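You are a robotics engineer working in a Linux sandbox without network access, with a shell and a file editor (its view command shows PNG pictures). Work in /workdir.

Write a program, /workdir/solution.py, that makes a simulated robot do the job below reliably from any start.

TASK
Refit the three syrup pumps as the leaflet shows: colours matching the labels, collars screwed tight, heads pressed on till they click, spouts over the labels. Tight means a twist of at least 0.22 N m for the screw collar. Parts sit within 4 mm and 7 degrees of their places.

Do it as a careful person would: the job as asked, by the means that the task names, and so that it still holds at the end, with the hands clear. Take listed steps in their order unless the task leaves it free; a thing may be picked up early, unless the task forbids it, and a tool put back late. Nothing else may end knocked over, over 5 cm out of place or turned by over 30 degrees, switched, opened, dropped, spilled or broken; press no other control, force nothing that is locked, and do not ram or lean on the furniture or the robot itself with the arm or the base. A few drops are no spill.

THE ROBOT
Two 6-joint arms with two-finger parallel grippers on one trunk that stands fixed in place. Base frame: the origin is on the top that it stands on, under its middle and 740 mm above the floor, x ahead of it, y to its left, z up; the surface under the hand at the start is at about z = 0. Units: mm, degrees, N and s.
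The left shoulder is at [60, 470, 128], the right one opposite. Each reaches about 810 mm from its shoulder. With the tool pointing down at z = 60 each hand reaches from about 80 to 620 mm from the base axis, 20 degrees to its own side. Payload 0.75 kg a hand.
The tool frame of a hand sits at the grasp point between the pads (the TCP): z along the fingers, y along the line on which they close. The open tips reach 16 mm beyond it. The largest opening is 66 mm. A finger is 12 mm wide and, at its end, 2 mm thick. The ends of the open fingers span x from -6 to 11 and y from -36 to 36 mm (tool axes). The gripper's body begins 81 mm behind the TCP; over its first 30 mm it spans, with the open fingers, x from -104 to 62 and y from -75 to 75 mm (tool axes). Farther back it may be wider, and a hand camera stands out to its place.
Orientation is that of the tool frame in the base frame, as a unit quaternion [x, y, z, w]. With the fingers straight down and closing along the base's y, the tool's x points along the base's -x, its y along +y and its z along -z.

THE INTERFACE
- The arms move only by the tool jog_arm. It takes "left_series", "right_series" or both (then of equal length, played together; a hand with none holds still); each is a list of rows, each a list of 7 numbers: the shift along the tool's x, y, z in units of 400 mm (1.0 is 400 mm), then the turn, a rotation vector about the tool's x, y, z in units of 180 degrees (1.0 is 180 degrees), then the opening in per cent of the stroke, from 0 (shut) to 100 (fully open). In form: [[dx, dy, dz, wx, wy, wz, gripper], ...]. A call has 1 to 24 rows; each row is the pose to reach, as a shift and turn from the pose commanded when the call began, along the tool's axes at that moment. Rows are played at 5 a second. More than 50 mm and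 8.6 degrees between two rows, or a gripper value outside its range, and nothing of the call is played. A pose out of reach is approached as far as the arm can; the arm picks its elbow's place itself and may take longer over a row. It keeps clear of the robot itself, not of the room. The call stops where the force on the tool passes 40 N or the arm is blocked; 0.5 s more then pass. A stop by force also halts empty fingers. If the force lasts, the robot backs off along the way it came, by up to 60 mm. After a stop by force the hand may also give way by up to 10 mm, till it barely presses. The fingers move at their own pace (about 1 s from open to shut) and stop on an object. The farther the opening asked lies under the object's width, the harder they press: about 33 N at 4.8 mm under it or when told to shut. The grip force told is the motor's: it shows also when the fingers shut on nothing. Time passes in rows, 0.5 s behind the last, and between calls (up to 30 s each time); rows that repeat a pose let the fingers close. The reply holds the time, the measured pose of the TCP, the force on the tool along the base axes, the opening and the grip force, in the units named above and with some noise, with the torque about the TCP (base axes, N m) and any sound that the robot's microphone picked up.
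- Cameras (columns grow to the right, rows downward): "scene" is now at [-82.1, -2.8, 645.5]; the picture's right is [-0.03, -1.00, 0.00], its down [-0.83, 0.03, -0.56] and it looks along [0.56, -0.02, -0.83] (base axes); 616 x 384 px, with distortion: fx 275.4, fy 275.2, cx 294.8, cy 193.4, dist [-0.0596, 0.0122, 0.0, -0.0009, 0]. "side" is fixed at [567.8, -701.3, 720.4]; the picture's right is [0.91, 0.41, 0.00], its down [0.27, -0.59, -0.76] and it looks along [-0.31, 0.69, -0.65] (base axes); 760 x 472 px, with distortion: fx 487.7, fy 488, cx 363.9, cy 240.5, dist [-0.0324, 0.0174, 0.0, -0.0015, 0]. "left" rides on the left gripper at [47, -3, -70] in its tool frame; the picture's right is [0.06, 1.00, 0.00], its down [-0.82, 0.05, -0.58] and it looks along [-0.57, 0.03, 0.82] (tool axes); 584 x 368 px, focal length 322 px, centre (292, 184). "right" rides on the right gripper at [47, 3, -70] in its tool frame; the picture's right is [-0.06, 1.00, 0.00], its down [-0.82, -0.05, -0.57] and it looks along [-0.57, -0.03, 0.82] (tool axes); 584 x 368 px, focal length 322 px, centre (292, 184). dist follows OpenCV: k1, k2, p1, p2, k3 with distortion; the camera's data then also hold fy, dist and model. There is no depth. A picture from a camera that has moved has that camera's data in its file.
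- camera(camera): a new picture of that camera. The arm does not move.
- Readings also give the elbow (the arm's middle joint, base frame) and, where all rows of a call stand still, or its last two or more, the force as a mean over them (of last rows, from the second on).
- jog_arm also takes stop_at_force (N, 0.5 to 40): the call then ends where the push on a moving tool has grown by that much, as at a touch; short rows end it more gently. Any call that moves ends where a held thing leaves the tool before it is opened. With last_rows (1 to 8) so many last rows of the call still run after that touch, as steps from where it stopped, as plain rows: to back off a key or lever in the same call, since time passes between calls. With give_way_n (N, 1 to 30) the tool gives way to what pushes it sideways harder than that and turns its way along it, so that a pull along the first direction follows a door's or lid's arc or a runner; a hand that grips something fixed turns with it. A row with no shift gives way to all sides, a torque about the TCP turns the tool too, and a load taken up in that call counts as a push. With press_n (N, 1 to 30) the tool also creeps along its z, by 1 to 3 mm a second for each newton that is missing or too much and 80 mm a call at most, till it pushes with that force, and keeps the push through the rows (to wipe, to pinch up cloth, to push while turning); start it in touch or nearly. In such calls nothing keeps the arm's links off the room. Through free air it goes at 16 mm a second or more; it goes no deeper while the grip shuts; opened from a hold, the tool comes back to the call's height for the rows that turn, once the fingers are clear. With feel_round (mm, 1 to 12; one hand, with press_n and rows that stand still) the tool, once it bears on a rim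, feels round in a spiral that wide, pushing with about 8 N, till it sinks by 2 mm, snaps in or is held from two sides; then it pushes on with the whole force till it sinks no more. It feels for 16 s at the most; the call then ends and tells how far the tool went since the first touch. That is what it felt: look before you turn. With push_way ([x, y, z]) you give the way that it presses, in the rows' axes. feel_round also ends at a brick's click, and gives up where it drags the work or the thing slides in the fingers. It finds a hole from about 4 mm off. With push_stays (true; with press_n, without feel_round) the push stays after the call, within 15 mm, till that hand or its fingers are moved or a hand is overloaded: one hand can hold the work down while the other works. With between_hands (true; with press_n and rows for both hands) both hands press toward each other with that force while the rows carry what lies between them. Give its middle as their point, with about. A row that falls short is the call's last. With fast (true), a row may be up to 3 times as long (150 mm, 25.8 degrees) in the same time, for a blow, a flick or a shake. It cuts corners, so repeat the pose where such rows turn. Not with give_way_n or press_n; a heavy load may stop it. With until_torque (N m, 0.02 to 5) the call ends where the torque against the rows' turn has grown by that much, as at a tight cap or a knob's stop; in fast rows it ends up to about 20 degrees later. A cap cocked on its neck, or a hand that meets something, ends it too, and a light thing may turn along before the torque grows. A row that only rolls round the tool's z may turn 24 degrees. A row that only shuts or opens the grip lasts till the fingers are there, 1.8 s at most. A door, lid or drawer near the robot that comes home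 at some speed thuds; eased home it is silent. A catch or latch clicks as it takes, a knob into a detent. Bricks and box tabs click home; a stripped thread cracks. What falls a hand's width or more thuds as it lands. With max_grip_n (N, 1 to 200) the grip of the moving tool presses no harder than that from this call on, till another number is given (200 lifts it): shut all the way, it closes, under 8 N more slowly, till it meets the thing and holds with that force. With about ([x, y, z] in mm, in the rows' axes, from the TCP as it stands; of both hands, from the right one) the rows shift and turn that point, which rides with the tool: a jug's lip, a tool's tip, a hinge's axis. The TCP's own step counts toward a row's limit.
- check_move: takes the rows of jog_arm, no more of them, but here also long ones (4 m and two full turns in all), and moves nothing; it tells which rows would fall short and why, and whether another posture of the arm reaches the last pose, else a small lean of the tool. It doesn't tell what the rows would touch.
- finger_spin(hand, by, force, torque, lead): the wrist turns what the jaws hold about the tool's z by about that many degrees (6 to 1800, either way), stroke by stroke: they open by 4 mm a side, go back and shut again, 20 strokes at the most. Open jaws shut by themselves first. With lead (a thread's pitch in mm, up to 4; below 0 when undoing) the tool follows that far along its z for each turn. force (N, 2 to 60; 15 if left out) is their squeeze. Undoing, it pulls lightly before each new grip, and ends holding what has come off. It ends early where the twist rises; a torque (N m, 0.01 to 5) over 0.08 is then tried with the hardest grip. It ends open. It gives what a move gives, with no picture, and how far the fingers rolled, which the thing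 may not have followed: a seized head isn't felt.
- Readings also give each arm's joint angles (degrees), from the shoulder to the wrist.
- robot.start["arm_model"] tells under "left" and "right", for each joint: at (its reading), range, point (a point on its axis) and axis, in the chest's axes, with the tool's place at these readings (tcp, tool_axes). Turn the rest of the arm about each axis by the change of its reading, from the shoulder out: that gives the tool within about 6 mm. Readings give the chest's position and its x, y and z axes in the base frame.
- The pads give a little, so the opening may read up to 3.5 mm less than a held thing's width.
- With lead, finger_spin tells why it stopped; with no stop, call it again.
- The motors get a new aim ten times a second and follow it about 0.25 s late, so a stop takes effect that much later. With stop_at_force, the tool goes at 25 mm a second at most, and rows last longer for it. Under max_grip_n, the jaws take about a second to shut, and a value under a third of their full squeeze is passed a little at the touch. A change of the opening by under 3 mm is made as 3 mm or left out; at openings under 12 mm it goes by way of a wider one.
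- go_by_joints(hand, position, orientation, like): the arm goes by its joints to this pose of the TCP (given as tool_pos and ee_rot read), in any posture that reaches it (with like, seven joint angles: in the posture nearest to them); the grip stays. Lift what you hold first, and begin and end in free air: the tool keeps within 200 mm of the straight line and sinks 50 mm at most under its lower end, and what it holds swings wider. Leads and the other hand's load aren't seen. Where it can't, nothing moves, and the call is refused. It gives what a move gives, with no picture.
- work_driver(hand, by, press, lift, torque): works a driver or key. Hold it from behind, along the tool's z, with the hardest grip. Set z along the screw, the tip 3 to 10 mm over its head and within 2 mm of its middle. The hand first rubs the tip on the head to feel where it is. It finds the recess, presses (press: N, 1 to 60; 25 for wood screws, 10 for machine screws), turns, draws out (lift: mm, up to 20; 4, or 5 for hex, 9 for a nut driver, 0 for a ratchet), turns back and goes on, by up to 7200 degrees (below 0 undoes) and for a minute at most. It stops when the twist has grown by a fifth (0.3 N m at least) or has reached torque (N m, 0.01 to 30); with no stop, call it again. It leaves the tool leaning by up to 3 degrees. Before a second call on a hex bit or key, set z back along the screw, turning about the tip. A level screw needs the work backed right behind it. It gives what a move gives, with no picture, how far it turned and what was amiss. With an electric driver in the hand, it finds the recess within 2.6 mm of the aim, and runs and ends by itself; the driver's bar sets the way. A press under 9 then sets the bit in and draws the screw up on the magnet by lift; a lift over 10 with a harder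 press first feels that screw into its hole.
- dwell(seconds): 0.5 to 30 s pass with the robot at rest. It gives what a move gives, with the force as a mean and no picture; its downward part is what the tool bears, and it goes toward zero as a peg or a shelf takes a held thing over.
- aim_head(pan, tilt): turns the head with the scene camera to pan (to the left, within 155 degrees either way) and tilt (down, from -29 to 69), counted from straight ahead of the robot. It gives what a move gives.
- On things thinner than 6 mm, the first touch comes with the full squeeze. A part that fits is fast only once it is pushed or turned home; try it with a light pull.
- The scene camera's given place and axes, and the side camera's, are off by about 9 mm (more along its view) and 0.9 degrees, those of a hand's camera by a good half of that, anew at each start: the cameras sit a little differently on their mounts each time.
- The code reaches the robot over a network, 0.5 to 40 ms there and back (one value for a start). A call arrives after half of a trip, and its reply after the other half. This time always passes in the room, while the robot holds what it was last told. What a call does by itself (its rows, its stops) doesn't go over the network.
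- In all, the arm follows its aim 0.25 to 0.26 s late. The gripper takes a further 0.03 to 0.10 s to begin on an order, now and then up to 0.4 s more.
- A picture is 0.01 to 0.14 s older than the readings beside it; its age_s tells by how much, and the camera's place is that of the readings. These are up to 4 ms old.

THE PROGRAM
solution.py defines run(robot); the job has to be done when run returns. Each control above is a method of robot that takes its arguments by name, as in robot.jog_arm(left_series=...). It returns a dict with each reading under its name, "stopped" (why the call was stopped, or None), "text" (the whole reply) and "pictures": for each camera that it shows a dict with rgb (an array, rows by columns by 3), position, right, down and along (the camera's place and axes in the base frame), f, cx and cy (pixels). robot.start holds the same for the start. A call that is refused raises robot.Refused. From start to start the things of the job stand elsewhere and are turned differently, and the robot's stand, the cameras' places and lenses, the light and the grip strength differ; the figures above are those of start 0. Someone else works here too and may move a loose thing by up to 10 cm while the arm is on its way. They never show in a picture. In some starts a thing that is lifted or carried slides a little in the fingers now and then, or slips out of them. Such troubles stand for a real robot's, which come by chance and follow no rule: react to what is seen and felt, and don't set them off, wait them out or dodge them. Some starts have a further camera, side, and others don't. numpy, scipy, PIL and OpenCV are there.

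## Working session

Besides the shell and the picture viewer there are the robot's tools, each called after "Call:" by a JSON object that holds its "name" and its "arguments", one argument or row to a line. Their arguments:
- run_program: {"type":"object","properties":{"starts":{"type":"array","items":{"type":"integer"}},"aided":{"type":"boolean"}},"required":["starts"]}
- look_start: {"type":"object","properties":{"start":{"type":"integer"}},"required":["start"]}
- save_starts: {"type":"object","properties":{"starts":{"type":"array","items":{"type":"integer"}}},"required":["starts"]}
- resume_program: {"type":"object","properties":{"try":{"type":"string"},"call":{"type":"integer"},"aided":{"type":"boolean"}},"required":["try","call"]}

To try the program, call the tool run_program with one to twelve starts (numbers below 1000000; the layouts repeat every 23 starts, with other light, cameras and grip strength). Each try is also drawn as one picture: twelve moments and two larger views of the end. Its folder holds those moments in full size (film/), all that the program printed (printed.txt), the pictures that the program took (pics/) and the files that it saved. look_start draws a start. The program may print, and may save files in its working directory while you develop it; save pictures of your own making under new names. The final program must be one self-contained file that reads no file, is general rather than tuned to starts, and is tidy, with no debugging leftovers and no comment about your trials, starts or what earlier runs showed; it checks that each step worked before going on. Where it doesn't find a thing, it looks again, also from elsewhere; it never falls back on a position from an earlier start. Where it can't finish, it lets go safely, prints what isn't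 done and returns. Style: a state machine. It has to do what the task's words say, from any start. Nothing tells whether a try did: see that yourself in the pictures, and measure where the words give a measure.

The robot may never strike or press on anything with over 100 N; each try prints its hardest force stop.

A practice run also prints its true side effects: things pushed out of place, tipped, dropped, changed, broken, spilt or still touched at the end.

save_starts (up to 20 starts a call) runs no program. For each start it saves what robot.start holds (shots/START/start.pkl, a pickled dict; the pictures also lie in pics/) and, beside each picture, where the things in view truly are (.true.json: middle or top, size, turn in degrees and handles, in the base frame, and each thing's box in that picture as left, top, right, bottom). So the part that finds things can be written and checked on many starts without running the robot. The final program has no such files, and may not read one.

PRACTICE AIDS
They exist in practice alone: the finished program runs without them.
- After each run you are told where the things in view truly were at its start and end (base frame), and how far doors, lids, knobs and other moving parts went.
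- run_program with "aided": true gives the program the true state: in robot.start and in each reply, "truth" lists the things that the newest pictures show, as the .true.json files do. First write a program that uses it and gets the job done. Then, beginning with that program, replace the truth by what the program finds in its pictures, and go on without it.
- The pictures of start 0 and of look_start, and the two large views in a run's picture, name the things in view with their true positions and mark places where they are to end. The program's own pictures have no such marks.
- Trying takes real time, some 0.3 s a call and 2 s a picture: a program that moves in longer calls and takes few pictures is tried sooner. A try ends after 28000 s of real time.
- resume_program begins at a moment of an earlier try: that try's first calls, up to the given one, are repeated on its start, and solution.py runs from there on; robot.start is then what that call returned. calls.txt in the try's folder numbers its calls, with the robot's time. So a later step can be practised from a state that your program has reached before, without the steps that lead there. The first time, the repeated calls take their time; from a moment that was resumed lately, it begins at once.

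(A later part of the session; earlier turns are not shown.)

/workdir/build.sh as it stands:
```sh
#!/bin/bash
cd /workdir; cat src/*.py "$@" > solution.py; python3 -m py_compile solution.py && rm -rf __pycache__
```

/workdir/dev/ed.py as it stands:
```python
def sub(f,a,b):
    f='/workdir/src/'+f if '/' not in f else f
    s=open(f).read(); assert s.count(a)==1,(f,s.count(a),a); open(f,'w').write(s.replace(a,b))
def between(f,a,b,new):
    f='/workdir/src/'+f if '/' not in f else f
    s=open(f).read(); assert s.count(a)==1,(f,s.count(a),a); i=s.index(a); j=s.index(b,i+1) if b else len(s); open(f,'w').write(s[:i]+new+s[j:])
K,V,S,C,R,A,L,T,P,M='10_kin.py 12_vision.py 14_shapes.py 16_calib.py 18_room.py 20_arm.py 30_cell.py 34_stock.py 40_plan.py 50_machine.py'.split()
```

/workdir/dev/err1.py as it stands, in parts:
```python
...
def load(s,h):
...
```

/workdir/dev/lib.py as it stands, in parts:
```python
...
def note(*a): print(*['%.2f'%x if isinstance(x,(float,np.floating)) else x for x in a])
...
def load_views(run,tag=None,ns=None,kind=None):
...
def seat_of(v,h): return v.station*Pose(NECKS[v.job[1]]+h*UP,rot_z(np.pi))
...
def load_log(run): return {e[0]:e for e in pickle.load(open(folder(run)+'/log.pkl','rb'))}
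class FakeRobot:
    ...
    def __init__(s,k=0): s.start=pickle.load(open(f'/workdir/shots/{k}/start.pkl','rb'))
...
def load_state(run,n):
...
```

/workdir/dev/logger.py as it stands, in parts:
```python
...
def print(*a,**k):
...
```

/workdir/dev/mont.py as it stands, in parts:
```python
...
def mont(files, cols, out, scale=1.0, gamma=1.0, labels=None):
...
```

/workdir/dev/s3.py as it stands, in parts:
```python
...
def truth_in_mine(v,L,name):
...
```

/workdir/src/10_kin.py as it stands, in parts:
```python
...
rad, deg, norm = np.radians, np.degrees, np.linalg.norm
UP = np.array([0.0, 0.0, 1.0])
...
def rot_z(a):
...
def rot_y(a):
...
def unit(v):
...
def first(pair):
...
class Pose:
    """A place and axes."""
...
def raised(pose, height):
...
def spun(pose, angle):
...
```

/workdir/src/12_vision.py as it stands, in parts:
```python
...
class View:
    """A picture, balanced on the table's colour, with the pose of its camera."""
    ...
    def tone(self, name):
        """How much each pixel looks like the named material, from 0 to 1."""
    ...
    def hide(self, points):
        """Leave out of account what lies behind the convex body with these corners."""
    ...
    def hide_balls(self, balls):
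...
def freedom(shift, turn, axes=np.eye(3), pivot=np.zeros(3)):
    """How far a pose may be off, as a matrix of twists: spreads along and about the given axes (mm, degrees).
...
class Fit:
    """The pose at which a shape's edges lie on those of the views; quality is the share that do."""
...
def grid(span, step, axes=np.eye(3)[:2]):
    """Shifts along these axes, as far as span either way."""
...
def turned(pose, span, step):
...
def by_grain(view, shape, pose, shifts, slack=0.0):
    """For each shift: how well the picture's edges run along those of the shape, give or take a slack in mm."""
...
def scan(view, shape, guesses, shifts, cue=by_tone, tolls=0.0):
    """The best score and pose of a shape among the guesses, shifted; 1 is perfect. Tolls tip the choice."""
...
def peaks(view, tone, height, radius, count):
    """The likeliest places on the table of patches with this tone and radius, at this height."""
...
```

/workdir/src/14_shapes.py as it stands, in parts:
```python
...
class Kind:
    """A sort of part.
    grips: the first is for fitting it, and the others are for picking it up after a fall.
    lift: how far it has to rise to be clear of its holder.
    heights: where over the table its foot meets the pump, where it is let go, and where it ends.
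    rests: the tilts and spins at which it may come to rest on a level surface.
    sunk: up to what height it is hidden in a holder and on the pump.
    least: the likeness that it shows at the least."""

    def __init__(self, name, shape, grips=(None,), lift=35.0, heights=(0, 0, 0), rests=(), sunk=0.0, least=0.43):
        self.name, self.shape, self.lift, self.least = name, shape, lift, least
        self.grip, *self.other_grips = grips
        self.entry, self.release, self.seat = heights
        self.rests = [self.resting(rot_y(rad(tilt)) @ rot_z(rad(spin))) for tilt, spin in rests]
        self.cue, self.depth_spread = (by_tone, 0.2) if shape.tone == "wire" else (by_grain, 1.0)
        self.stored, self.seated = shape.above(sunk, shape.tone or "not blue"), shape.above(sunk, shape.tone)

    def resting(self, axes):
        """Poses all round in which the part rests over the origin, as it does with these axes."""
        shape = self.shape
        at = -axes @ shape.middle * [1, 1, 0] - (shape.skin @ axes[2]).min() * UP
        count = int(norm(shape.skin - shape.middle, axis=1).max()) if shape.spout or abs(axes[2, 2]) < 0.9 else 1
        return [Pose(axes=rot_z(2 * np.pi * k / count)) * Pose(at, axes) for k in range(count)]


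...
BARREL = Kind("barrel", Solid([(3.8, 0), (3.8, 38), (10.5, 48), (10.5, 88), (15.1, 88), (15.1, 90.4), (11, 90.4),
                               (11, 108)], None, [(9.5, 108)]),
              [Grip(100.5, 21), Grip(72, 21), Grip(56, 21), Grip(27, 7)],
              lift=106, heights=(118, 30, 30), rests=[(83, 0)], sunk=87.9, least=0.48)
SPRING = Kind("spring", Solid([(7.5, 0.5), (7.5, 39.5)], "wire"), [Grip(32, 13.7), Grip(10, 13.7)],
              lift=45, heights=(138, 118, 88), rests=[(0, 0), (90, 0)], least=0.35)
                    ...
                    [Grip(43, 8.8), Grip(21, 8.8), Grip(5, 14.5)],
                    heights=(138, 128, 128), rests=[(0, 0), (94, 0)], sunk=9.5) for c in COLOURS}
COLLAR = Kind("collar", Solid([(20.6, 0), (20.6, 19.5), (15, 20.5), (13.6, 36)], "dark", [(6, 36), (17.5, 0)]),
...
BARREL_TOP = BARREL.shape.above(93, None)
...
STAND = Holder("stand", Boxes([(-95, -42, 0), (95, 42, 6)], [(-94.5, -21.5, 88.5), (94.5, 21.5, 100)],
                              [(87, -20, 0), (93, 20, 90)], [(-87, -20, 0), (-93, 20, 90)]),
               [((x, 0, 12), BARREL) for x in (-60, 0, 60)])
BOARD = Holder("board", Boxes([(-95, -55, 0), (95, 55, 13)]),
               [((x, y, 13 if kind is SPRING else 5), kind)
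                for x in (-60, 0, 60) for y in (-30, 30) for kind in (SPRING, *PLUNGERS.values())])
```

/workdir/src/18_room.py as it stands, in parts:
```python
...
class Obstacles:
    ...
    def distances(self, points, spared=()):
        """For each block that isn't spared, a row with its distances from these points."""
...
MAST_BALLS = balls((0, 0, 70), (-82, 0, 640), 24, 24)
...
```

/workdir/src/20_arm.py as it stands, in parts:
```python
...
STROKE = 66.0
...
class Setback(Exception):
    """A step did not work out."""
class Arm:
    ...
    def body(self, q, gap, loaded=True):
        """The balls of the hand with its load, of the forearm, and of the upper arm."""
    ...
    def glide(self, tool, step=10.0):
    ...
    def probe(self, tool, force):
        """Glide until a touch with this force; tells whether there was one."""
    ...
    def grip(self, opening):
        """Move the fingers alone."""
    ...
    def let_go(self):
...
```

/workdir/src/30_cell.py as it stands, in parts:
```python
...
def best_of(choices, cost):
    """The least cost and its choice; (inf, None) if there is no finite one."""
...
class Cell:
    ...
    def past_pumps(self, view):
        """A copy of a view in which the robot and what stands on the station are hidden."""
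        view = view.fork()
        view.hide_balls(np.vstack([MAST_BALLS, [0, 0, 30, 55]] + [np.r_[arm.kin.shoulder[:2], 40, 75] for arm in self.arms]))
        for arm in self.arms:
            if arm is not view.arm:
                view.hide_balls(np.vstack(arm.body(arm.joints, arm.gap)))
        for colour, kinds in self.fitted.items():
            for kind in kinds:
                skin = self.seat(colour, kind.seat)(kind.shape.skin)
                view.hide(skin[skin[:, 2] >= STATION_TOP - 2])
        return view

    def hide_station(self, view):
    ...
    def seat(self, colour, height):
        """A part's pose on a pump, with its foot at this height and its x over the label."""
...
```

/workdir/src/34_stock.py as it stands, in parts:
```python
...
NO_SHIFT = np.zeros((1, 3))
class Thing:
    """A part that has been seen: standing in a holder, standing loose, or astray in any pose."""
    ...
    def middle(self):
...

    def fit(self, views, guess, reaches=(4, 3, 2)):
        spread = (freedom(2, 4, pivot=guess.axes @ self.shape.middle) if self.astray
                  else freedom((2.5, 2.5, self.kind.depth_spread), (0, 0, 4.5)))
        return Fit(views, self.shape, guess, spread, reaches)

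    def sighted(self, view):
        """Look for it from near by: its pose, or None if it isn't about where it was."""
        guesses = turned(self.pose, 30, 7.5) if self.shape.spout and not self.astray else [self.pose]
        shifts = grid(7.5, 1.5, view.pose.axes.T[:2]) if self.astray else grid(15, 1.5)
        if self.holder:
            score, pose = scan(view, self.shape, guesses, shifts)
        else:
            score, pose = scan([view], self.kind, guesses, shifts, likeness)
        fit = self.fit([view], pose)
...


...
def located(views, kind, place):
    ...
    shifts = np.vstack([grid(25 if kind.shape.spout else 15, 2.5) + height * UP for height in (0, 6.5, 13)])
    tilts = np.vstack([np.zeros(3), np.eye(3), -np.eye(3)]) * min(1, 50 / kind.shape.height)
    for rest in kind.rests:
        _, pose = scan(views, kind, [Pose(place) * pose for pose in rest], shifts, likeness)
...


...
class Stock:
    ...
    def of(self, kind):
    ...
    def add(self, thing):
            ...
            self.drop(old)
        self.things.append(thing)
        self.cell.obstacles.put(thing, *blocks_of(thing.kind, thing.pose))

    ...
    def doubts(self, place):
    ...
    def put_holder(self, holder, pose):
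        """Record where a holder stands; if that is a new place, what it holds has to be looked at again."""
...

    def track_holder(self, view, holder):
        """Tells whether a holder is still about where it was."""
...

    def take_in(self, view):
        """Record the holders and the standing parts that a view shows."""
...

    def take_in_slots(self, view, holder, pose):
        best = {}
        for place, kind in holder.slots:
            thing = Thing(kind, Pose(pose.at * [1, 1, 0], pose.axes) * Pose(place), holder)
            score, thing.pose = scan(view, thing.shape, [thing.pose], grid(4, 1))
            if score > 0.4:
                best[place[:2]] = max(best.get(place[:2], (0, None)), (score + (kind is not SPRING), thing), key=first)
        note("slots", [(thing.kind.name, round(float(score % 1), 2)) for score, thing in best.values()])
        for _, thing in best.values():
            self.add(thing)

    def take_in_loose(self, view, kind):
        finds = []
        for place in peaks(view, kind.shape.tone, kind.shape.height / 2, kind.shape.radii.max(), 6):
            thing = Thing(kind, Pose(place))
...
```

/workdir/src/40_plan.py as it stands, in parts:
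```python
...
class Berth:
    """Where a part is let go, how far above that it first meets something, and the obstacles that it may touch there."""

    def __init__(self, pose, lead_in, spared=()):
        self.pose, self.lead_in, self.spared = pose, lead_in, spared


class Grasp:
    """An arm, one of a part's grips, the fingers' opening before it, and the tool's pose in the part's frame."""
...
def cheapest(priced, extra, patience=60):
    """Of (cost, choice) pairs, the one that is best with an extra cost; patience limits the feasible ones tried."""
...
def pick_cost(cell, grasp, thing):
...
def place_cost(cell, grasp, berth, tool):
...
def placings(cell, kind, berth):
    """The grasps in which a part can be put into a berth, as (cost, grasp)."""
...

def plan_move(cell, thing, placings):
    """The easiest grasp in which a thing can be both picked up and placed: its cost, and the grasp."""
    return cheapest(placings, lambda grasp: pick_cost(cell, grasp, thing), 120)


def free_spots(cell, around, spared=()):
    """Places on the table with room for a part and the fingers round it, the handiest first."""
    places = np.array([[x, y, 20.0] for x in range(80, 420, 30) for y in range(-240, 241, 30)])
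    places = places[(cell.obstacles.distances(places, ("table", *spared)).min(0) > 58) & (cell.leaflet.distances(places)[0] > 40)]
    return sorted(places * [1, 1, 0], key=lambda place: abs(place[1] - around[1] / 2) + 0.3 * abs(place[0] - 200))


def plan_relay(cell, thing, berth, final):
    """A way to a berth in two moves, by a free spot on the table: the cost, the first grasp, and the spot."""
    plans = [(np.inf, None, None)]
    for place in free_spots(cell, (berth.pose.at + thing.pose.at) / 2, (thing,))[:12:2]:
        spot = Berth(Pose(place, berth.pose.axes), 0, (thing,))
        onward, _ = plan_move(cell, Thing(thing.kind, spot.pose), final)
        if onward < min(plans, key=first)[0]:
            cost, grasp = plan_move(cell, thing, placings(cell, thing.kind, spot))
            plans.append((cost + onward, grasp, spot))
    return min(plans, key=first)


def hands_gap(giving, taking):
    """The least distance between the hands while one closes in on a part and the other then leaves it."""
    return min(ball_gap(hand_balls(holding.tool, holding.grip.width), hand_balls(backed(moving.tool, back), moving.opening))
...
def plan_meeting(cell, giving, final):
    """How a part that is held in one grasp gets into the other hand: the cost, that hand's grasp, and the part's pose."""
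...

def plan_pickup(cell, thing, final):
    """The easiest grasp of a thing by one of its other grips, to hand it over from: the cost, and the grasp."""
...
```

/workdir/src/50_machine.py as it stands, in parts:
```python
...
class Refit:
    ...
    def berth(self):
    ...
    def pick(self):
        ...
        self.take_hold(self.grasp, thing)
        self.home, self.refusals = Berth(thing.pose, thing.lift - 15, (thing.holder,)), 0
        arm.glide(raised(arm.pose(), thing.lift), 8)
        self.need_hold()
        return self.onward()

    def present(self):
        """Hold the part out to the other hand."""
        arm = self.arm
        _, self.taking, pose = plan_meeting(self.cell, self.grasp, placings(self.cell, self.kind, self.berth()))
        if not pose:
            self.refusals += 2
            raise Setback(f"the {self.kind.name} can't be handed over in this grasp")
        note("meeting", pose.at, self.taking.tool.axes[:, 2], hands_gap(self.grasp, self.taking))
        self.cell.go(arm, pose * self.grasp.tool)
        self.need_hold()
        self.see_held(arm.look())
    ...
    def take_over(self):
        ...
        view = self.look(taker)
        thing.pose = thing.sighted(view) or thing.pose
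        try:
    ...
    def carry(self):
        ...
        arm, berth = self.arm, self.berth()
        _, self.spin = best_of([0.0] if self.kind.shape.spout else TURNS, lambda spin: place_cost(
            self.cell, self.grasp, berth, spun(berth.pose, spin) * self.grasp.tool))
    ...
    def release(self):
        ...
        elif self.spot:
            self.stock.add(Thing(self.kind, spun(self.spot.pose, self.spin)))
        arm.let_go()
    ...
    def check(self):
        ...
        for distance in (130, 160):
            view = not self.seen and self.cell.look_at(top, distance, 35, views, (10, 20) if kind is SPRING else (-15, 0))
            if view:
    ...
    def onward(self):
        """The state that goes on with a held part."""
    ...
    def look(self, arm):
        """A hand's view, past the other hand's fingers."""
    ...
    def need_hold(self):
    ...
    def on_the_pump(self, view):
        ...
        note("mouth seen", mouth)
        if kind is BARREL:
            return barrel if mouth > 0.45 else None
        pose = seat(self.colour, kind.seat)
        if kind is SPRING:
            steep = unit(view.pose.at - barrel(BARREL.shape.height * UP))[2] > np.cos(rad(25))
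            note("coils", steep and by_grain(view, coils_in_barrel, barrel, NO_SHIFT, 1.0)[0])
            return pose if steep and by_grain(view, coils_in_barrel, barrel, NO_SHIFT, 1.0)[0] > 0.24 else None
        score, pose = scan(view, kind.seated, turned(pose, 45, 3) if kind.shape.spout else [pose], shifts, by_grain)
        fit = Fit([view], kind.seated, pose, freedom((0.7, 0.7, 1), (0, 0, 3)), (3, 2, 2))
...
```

View /workdir/dev/m1.png

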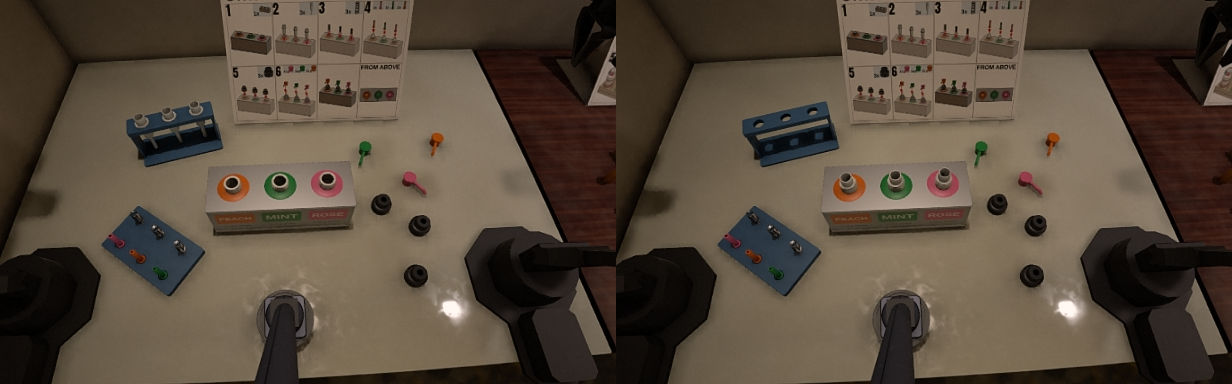

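```bash
cd /workdir/dev && cat > t1.py <<'E'
from lib import *
m=load_state('021_start11',64); cell=m.cell
def pic(f):
    d=json.load(open(f[:-3]+'json')); d['rgb']=cv2.imread(f)[:,:,::-1]; return d
f='/workdir/runs/021_start11/pics/078_scene.png'
v=View(pic(f)); v.pose=v.pose*cell.head_mount
for arm in cell.arms: v.hide_balls(np.vstack(arm.body(arm.joints,STROKE)))
v=cell.past_pumps(v); cell.hide_station(v)
for h in (STAND,BOARD):
    for p in peaks(v,'blue',h.top*.6,60,3): s,po=scan(v,h.shape,turned(Pose(p),90,6),grid(45,5)); print(h.name,p,s,po.at)
mont([(v.tone('blue')[...,None]*np.ones(3)*255).astype('u1'),(v.rgb[:,:,::-1]*(.3+.7*v.clear[...,None])*1.5).clip(0,255).astype('u1')],2,'m1.png')
c=v.chroma[250,140]; print(abs(c),np.angle(c,deg=True), v.light[250,140])
E
python3 t1.py
```

```text
stand [381. 240.   0.] 0.7174950331985438 [421. 240.   0.]
board [417. 264.   0.] 0.5793593866068362 [397. 234.   0.]
0.46843028 -142.25764 0.5242422
```

View /workdir/dev/m1.png

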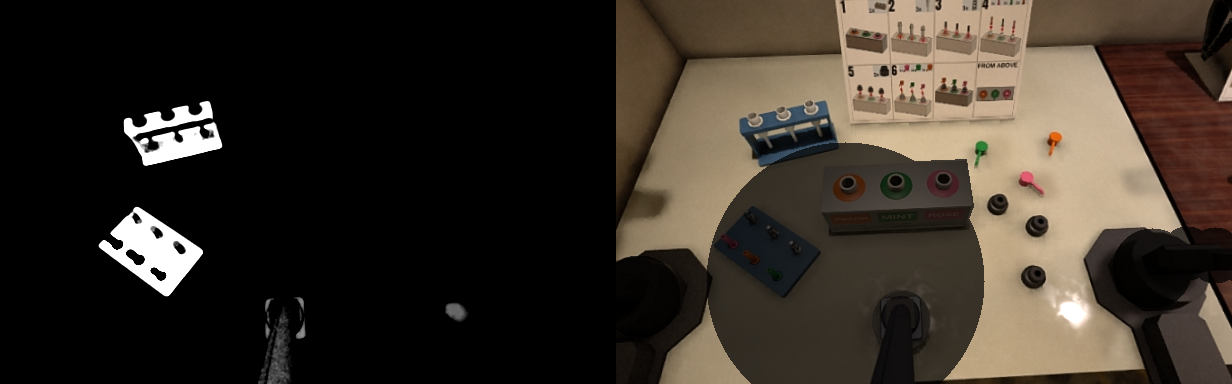

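```bash
cd /workdir/dev && cat > e.py <<'E'
from ed import *
# A
sub(L,"""        view.hide_balls(np.vstack([MAST_BALLS, [0, 0, 30, 55]] + [np.r_[arm.kin.shoulder[:2], 40, 75] for arm in self.arms]))
""","""        mast = MAST_BALLS if view.arm else MAST_BALLS[:8]
        view.hide_balls(np.vstack([mast, [0, 0, 30, 55]] + [np.r_[arm.kin.shoulder[:2], 40, 75] for arm in self.arms]))
""")
# B
between(T,"    def take_in_slots(","    def take_in_loose(",'''    def take_in_slots(self, view, holder, pose):
        finds = []
        for place, kind in holder.slots:
            thing = Thing(kind, Pose(pose.at * [1, 1, 0], pose.axes) * Pose(place), holder)
            score, thing.pose = scan(view, thing.shape, [thing.pose], grid(4, 1))
            if score - 0.2 * self.doubts(thing.middle()) > 0.4:
                finds.append((score, place[1], thing))
        note("slots", [(thing.kind.name, round(float(score), 2)) for score, _, thing in finds])
        springless_rows = {row for _, row, thing in finds if thing.kind is not SPRING}
        for _, row, thing in sorted(finds, key=first):
            if thing.kind is not SPRING or row not in springless_rows:
                self.add(thing)

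''')
# H
between(T,"    def track_holder(","    def take_in(",'''    def track_holder(self, view, holder, span=8):
        """Correct a holder's place from a hand's view; tells whether it is still about there."""
        pose, shifts = self.holders[holder], grid(span, span / 4)
        _, pose = scan(view, holder.shape, turned(pose, span / 2, span / 4), shifts, tolls=0.005 * norm(shifts, axis=1))
        fit = Fit([view], holder.shape, pose, freedom((3, 3, 0.5), (0, 0, 2)), (5, 3, 2))
        note("holder", holder.name, fit.count, fit.quality, fit.pose.at - self.holders[holder].at)
        if fit.quality > 0.6 and fit.count > 20:
            self.put_holder(holder, Pose(fit.pose.at * [1, 1, 0], fit.pose.axes))
        return fit.quality > 0.25

''')
# D
sub(M,"(10, 20) if kind is SPRING else (-15, 0))","(-20, -10) if kind is SPRING else (0, 20))")
sub(M,"""        if kind is BARREL:
            return barrel if mouth > 0.45 else None
        pose = seat(self.colour, kind.seat)
        if kind is SPRING:
            steep = unit(view.pose.at - barrel(BARREL.shape.height * UP))[2] > np.cos(rad(25))
            note("coils", steep and by_grain(view, coils_in_barrel, barrel, NO_SHIFT, 1.0)[0])
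            return pose if steep and by_grain(view, coils_in_barrel, barrel, NO_SHIFT, 1.0)[0] > 0.24 else None
""","""        slant = deg(np.arccos(unit(view.pose.at - barrel(BARREL.shape.height * UP))[2]))
        if kind is BARREL:
            return barrel if slant > 15 and mouth > 0.5 else None
        pose = seat(self.colour, kind.seat)
        if kind is SPRING:
            note("coils", slant, slant < 25 and by_grain(view, coils_in_barrel, barrel, NO_SHIFT, 1.0)[0])
            return pose if slant < 25 and by_grain(view, coils_in_barrel, barrel, NO_SHIFT, 1.0)[0] > 0.24 else None
""")
E
python3 e.py; cat > t2.py <<'E'
from lib import *
for run in sorted(os.listdir('/workdir/runs')):
  if run[:3] in('020','021'):
    L=load_log(run)
    for v in load_views(run,'check',kind='spring'):
        s=seat_of(v,BARREL.seat); shifts=np.array(list(itertools.product((-1,0,1),(-1,0,1),np.arange(-3,6,.7))))
        mouth,b=scan(v,BARREL_TOP,[s],shifts,by_grain); slant=deg(np.arccos(unit(v.pose.at-b(108*UP))[2]))
        T=[c for c,t in truth_in_mine(v,L,'spring') if norm(c-seat_of(v,108).at)<8]
        print(run,v.n,'present' if T else 'absent ','mouth %.2f slant %.0f dist %.0f coils %.2f'%(mouth,slant,norm(v.pose.at-b(108*UP)),by_grain(v,coils_in_barrel,b,NO_SHIFT,1.0)[0] if slant<40 else 0))
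E
python3 t2.py
```

```text
Traceback (most recent call last):
  File "/workdir/dev/t2.py", line 8, in <module>
    T=[c for c,t in truth_in_mine(v,L,'spring') if norm(c-seat_of(v,108).at)<8]
                    ^^^^^^^^^^^^^
NameError: name 'truth_in_mine' is not defined
```

```bash
cd /workdir/dev && sed -n '2,6p' s3.py >> lib.py && python3 t2.py
```

```text
021_start10 195 present mouth 0.76 slant 20 dist 134 coils 0.53
021_start10 211 absent  mouth 0.64 slant 36 dist 121 coils -0.01
021_start10 214 absent  mouth 0.77 slant 46 dist 151 coils 0.00
021_start10 236 present mouth 0.76 slant 19 dist 140 coils 0.30
021_start11 199 absent  mouth 0.58 slant 36 dist 123 coils -0.02
021_start11 203 absent  mouth 0.75 slant 46 dist 152 coils 0.00
021_start6 155 present mouth 0.75 slant 18 dist 141 coils 0.45
021_start6 173 present mouth 0.75 slant 19 dist 131 coils 0.56
021_start6 201 absent  mouth 0.10 slant 47 dist 179 coils 0.00
021_start6 203 absent  mouth 0.19 slant 46 dist 125 coils 0.00
021_start6 207 absent  mouth 0.10 slant 34 dist 153 coils 0.55
021_start6 265 absent  mouth 0.42 slant 18 dist 136 coils 0.30
021_start9 308 present mouth 0.78 slant 19 dist 142 coils 0.51
021_start9 327 absent  mouth 0.66 slant 37 dist 119 coils 0.27
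021_start9 330 absent  mouth 0.67 slant 35 dist 147 coils 0.30
021_start9 361 present mouth 0.80 slant 20 dist 140 coils 0.60
021_start9 442 present mouth 0.73 slant 42 dist 143 coils 0.00
021_start9 444 present mouth 0.72 slant 46 dist 121 coils 0.00
021_start9 448 present mouth 0.77 slant 36 dist 152 coils 0.84
```

```bash
cd /workdir/dev && cat > e.py <<'E'
from ed import *
# E: stand hooked
sub(M,"""        self.home, self.refusals = Berth(thing.pose, thing.lift - 15, (thing.holder,)), 0
        arm.glide(raised(arm.pose(), thing.lift), 8)
        self.need_hold()
        return self.onward()
""","""        self.home, self.refusals = Berth(thing.pose, thing.lift - 15, (thing.holder,)), 0
        tool = arm.pose()
        if thing.holder is STAND and self.setbacks < 4:
            arm.glide(raised(tool, 45), 6)
            view = arm.look()
            view.hide(view.tool(arm.load))
            if not self.stock.track_holder(view, STAND, 4):
                arm.probe(tool, 10)
                arm.let_go()
                self.stock.add(thing)
                raise Setback("the stand has come up with the barrel")
        arm.glide(raised(tool, thing.lift), 8)
        self.need_hold()
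        return self.onward()
""")
# F: leanings
sub(S,"""    rests: the tilts and spins at which it may come to rest on a level surface.
""","""    rests: the tilts and spins at which it may come to rest on a level surface, or against something.
""")
sub(S,"rests=[(83, 0)], sunk=87.9","rests=[(55, 0), (83, 0), (115, 0)], sunk=87.9")
sub(S,"rests=[(0, 0), (94, 0)], sunk=9.5","rests=[(0, 0), (60, 0), (94, 0), (125, 0)], sunk=9.5")
sub(T,"""    tilts = np.vstack([np.zeros(3), np.eye(3), -np.eye(3)]) * min(1, 50 / kind.shape.height)
""","""    tilts = np.vstack([np.zeros(3), np.eye(3), -np.eye(3)]) * min(1, 70 / kind.shape.height)
""")
E
python3 e.py; cat dd.py | head -30; cat q2.py
```

```text
from lib import *
def drops(runs=('020_start4','020_start5','020_start7','020_start8'),kind=''):
    for run in runs:
        for d in pickle.load(open(folder(run)+'/drops.pkl','rb')):
            if kind in d['kind'] and d['truth'] and d['n']:
                d['run']=run; d['views']=load_views(run,ns=d['n']); d['c']=np.array(d['truth']['centre'],float); d['k']=KINDS[d['kind']]; yield d
if __name__=='__main__':
    ims=[]
    for d in drops(kind=sys.argv[1]):
        for v in d['views'][:int(sys.argv[2])]:
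            im=crop(draw(v,[],1.0,0.7),v,d['c'],1.0,int(sys.argv[3]),int(sys.argv[3])); ims.append(im)
    mont(ims,int(sys.argv[4]),'m1.png')
from q1 import *
from dd import drops
rng=np.random.default_rng(int(sys.argv[1]))
for it in range(int(sys.argv[2])):
    i=int(rng.integers(23)); cell,s=world(i); j=int(rng.integers(15)); 
    if len(sys.argv)>3: j=int(sys.argv[3])*3+int(rng.integers(3))
    for kind,colour in JOBS[:j+1]:
        if s.of(kind): t0=s.of(kind)[0]; s.drop(t0)
        if (kind,colour)!=JOBS[j]: cell.fitted[colour].append(kind)
    cell.set_station(cell.station)
    for t in s.of(kind): s.drop(t)
    while 1:
        p=(t0.pose.at+(cell.seat(colour,0).at-t0.pose.at)*rng.random()+rng.normal(0,60,3))*[1,1,0]; p[2]=s.ground(p[None])[0]
        r=kind.rests[rng.integers(len(kind.rests))]; pose=Pose(p)*r[rng.integers(len(r))]
        pts=pose(kind.shape.skin)
        if cell.obstacles.distances(pts+0.5*UP).min()>0 and cell.leaflet.distances(pts).min()>-10 and p[0]>-40: break
    t=Thing(kind,pose,astray=True); s.add(t); b=Berth(cell.seat(colour,kind.release),kind.entry-kind.release,(colour,))
    T=time.process_time(); c,g,spot,_=plan(cell,[t],b); T=time.process_time()-T
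    o=''
    if c<np.inf:
        o='%s grip%s lean%.0f'%(g.arm.side,g.grip.frame.at[[0,2]],deg(np.arccos(min(1,-(pose*g.tool).axes[2,2]))))
        if g.grip is not kind.grip:
            cm,tk,mp=plan_meeting(cell,g,placings(cell,kind,b)); o+=' meet %.0f pitch%.0f gap%.0f ang%.0f'%(cm,deg(np.arccos(min(1,-tk.tool.axes[2,2]))),hands_gap(g,tk),deg(np.arccos(g.tool.axes[:,2]@tk.tool.axes[:,2])))
    print(i,kind.name.split()[-1],colour,'tilt%.0f'%deg(np.arccos(pose.axes[2,2])),t.middle().round(),'near%.0f'%cell.obstacles.distances(pts[pts[:,2]>p[2]+3],('table',t)).min(),'%.0f'%c,'R'*bool(spot),o,'%.0fs'%T,flush=True)
```

```bash
cd /workdir/dev && cat > e.py <<'E'
from ed import *
between(P,"def plan_move(","def free_spots(",'''def plan_move(cell, thing, placings):
    """The easiest grasp in which a thing can be both picked up and placed: its cost, and the grasp."""
    return cheapest(placings, lambda grasp: pick_cost(cell, grasp, thing), 120)


''')
between(P,"def plan_relay(","def hands_gap(",'''def plan_relay(cell, thing, berth, final):
    """A way to a berth in two moves, by a free spot on the table: the cost, the first grasp, and the spot."""
    plans = [(np.inf, None, None)]
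    if thing.pose.axes[2, 2] > 0.9 and thing.kind is not BARREL:
        for place in free_spots(cell, (berth.pose.at + thing.pose.at) / 2, (thing,))[:12:2]:
            spot = Berth(Pose(place, berth.pose.axes), 0, (thing,))
            onward, _ = plan_move(cell, Thing(thing.kind, spot.pose), final)
            if onward < min(plans, key=first)[0]:
                cost, grasp = plan_move(cell, thing, placings(cell, thing.kind, spot))
                plans.append((cost + onward + 8, grasp, spot))
    return min(plans, key=first)


''')
between(P,"def plan_pickup(",None,'''def pickups(cell, thing, grips):
    """The grasps in which a thing that is astray can be picked up, as (cost, grasp)."""
    grasps = [Grasp(arm, grip, turn, pitch, 10.0) for arm in cell.arms for grip in grips
              for turn in TURNS for pitch in rad(np.arange(-180, 180, 15)) if thing.astray]
    return [(pick_cost(cell, grasp, thing), grasp) for grasp in grasps if (thing.pose * grasp.tool).axes[2, 2] < -0.62]


def plan_direct(cell, thing, berth, final):
    return *plan_move(cell, thing, final), None


def plan_handover(cell, thing, berth, final):
    """A way to a berth through both hands, beginning with one of the thing's other grips."""
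    cost, grasp = cheapest(pickups(cell, thing, thing.kind.other_grips), lambda grasp: plan_meeting(cell, grasp, final)[0], 12)
    return cost + 12, grasp, None


def plan_clearing(cell, thing, berth, final):
    """A way to lay a thing down in the open, from where there is little room round it."""
    def ease(choice):
        grasp, spot = choice
        return place_cost(cell, grasp, spot, spot.pose * grasp.tool)

    lying = Pose(axes=thing.pose.axes)
    lying.at = -lying(thing.shape.middle) * [1, 1, 0] - lying(thing.shape.skin)[:, 2].min() * UP
    spots = [Berth(Pose(place, rot_z(turn)) * lying, 0, (thing,), astray=True)
             for place in free_spots(cell, thing.pose.at, (thing,), 75)[:12:3] for turn in TURNS[::3]]
    priced = sorted(pickups(cell, thing, [thing.kind.grip, *thing.kind.other_grips]), key=first)[:5]
    cost, choice = cheapest([(cost, (grasp, spot)) for cost, grasp in priced for spot in spots], ease)
    return cost + 40, *(choice or (None, None))


def plan(cell, things, berth):
    """Which thing to bring to a berth and how: the cost, the grasp, a spot to set it down on first, and the thing."""
    final, plans = placings(cell, things[0].kind, berth), [(np.inf, None, None, things[0], things[0].pose)]
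    for good_enough, way in ((0, plan_direct), (30, plan_relay), (30, plan_handover), (50, plan_clearing)):
        if min(plans, key=first)[0] > good_enough:
            for thing in things:
                for thing.pose in thing.alike():
                    plans.append((*way(cell, thing, berth, final), thing, thing.pose))
    cost, grasp, spot, thing, thing.pose = min(plans, key=first)
    return cost, grasp, spot, thing
''')
sub(P,'''def free_spots(cell, around, spared=()):
    """Places on the table with room for a part and the fingers round it, the handiest first."""
    places = np.array([[x, y, 20.0] for x in range(80, 420, 30) for y in range(-240, 241, 30)])
    places = places[(cell.obstacles.distances(places, ("table", *spared)).min(0) > 58) & (cell.leaflet.distances(places)[0] > 40)]
    return sorted(places * [1, 1, 0], key=lambda place: abs(place[1] - around[1] / 2) + 0.3 * abs(place[0] - 200))
''','''def free_spots(cell, around, spared=(), room=58):
    """Places on the table with room for a part and the fingers round it, the handiest first."""
    places = np.array([[x, y, 20.0] for x in range(80, 420, 30) for y in range(-420, 421, 30)])
    gaps = np.minimum(cell.obstacles.distances(places, ("table", *spared)).min(0), cell.leaflet.distances(places)[0] + 18)
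    places = places[gaps > room] * [1, 1, 0]
    return sorted(places, key=lambda place: abs(place[1] - around[1] / 2) + 0.3 * abs(place[0] - 200))
''')
sub(P,'''    def __init__(self, pose, lead_in, spared=()):
        self.pose, self.lead_in, self.spared = pose, lead_in, spared
''','''    def __init__(self, pose, lead_in, spared=(), astray=False):
        self.pose, self.lead_in, self.spared, self.astray = pose, lead_in, spared, astray
''')
sub(T,'''    def fit(self, views, guess, reaches=(4, 3, 2)):
''','''    def alike(self):
        """The poses that it may be taken to have: either end of a spring will do for its top."""
        over = self.pose * Pose(2 * self.shape.middle, rot_y(np.pi))
        return [self.pose, over] if self.kind is SPRING and self.astray else [self.pose]

    def fit(self, views, guess, reaches=(4, 3, 2)):
''')
sub(M,"self.stock.add(Thing(self.kind, spun(self.spot.pose, self.spin)))","self.stock.add(Thing(self.kind, spun(self.spot.pose, self.spin), astray=self.spot.astray))")
sub(M,"best_of([0.0] if self.kind.shape.spout else TURNS, lambda","best_of([0.0] if self.kind.shape.spout or berth.astray else TURNS, lambda")
sub(M,"Berth(thing.pose, thing.lift - 15, (thing.holder,)), 0","Berth(thing.pose, thing.lift - 15, (thing.holder,), thing.astray), 0")
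E
python3 e.py; cat > t3.py <<'E'
from lib import *
m=load_state('021_start11',229); cell,s=m.cell,m.stock
s.put_holder(BOARD,Pose([118,232,0],rot_z(rad(55))))
t=s.of(SPRING)[0]; print(t.middle(), cell.obstacles.distances(t.pose(t.shape.skin),('table',t)).min(1).round()[:12],cell.obstacles.names[:12])
b=m.berth(); final=placings(cell,SPRING,b)
for way in(plan_direct,plan_relay,plan_handover,plan_clearing):
    for t.pose in t.alike():
        T=time.time(); c,g,spot=way(cell,t,b,final); print(way.__name__,c,g and (g.arm.side,g.grip.frame.at,(t.pose*g.tool).axes[:,2]),spot and spot.pose.at,time.time()-T)
E
python3 t3.py
```

```text
Traceback (most recent call last):
  File "/workdir/dev/t3.py", line 4, in <module>
    t=s.of(SPRING)[0]; print(t.middle(), cell.obstacles.distances(t.pose(t.shape.skin),('table',t)).min(1).round()[:12],cell.obstacles.names[:12])
      ~~~~~~~~~~~~^^^
IndexError: list index out of range
```

```bash
cd /workdir/dev && sed -i "s/'021_start11',229/'021_start11',226/" t3.py && python3 t3.py
```

```text
[149.22 133.27   4.09] [128. 224. 486.  18. 114.  82.  94. 101. 129. 133. 153. 135.] ['table', 'robot', 'robot', 'robot', 'station', 'orange', 'orange', 'orange', 'orange', 'orange', 'orange', 'green']
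plan_direct inf None None 0.1430187225341797
plan_direct inf None None 0.1575145721435547
plan_relay inf None None 6.198883056640625e-06
plan_relay inf None None 2.6226043701171875e-06
plan_handover inf None None 0.10353732109069824
plan_handover inf None None 0.10986781120300293
plan_clearing inf None None 0.2242722511291504
plan_clearing inf None None 0.22808504104614258
```

```bash
cd /workdir/dev && cat > e.py <<'E'
from ed import *
sub(T,'''        spread = (freedom(2, 4, pivot=guess.axes @ self.shape.middle) if self.astray
''','''        spread = (freedom((2, 2, 1.2), 4, pivot=guess.axes @ self.shape.middle) if self.astray
''')
sub(T,'''    def sighted(self, view):
        """Look for it from near by: its pose, or None if it isn't about where it was."""
''','''    def sighted(self, view, ways=np.eye(3)[:2]):
        """Look for it from near by, shifted along two ways: its pose, or None if it isn't about where it was."""
''')
sub(T,'''        shifts = grid(7.5, 1.5, view.pose.axes.T[:2]) if self.astray else grid(15, 1.5)
''','''        shifts = grid(9 if self.astray else 15, 1.5, ways)
''')
sub(M,"thing.pose = thing.sighted(view) or thing.pose","thing.pose = thing.sighted(view, view.pose.axes.T[:2]) or thing.pose")
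sub(T,'''        self.things.append(thing)
''','''        if thing.astray:
            lowest = min(thing.pose(thing.shape.skin), key=lambda point: point[2])
            thing.pose = raised(thing.pose, np.clip(-self.cell.obstacles.distances(lowest[None]).min(), 0, 5))
        self.things.append(thing)
''')
E
python3 e.py; sed -i 's/^t=s.of(SPRING)\[0\];/t=s.of(SPRING)[0]; s.add(t);/' t3.py; python3 t3.py; (timeout 500 python3 q2.py 5 24 > o1.txt &  timeout 500 python3 q2.py 6 24 > o2.txt; wait); cat o1.txt o2.txt | awk '{print}' | cut -c1-130 | grep -v "grip.*meet\|lean[0-9]* [0-9]*s" ; cat o1.txt o2.txt | wc -l; cat o1.txt o2.txt | grep " R "
```

```text
[149.22 133.27   8.37] [128. 224. 486.  18. 111.  80.  92.  98. 125. 130. 150. 134.] ['table', 'robot', 'robot', 'robot', 'station', 'orange', 'orange', 'orange', 'orange', 'orange', 'orange', 'green']
plan_direct inf None None 0.12744379043579102
plan_direct inf None None 0.15624451637268066
plan_relay inf None None 5.245208740234375e-06
plan_relay inf None None 2.384185791015625e-06
plan_handover 36.00721847074118 ('right', array([ 0.,  0., 10.]), array([ 0.31,  0.24, -0.92])) None 0.36998581886291504
plan_handover 32.11734484297074 ('left', array([ 0.,  0., 10.]), array([ 0.26, -0.01, -0.97])) None 0.34180521965026855
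plan_clearing 83.44508092542061 ('left', array([ 0.,  0., 32.]), array([-0.2 , -0.65, -0.74])) [241.24 413.89   7.44] 0.4095277786254883
plan_clearing 89.23474363740478 ('left', array([ 0.,  0., 10.]), array([-0.2 , -0.65, -0.74])) [278.76 426.11   9.28] 0.31189441680908203
48
19 head orange tilt0 [320. -81.  12.] near7 49 R right grip[ 0. 20.] lean15 5s
```

```bash
cd /workdir && rm -f dev/resume.txt && ./build.sh dev/logger.py && python3 -m pyflakes solution.py 2>&1 | head -5
```

```text
python3.13: No module named pyflakes
```

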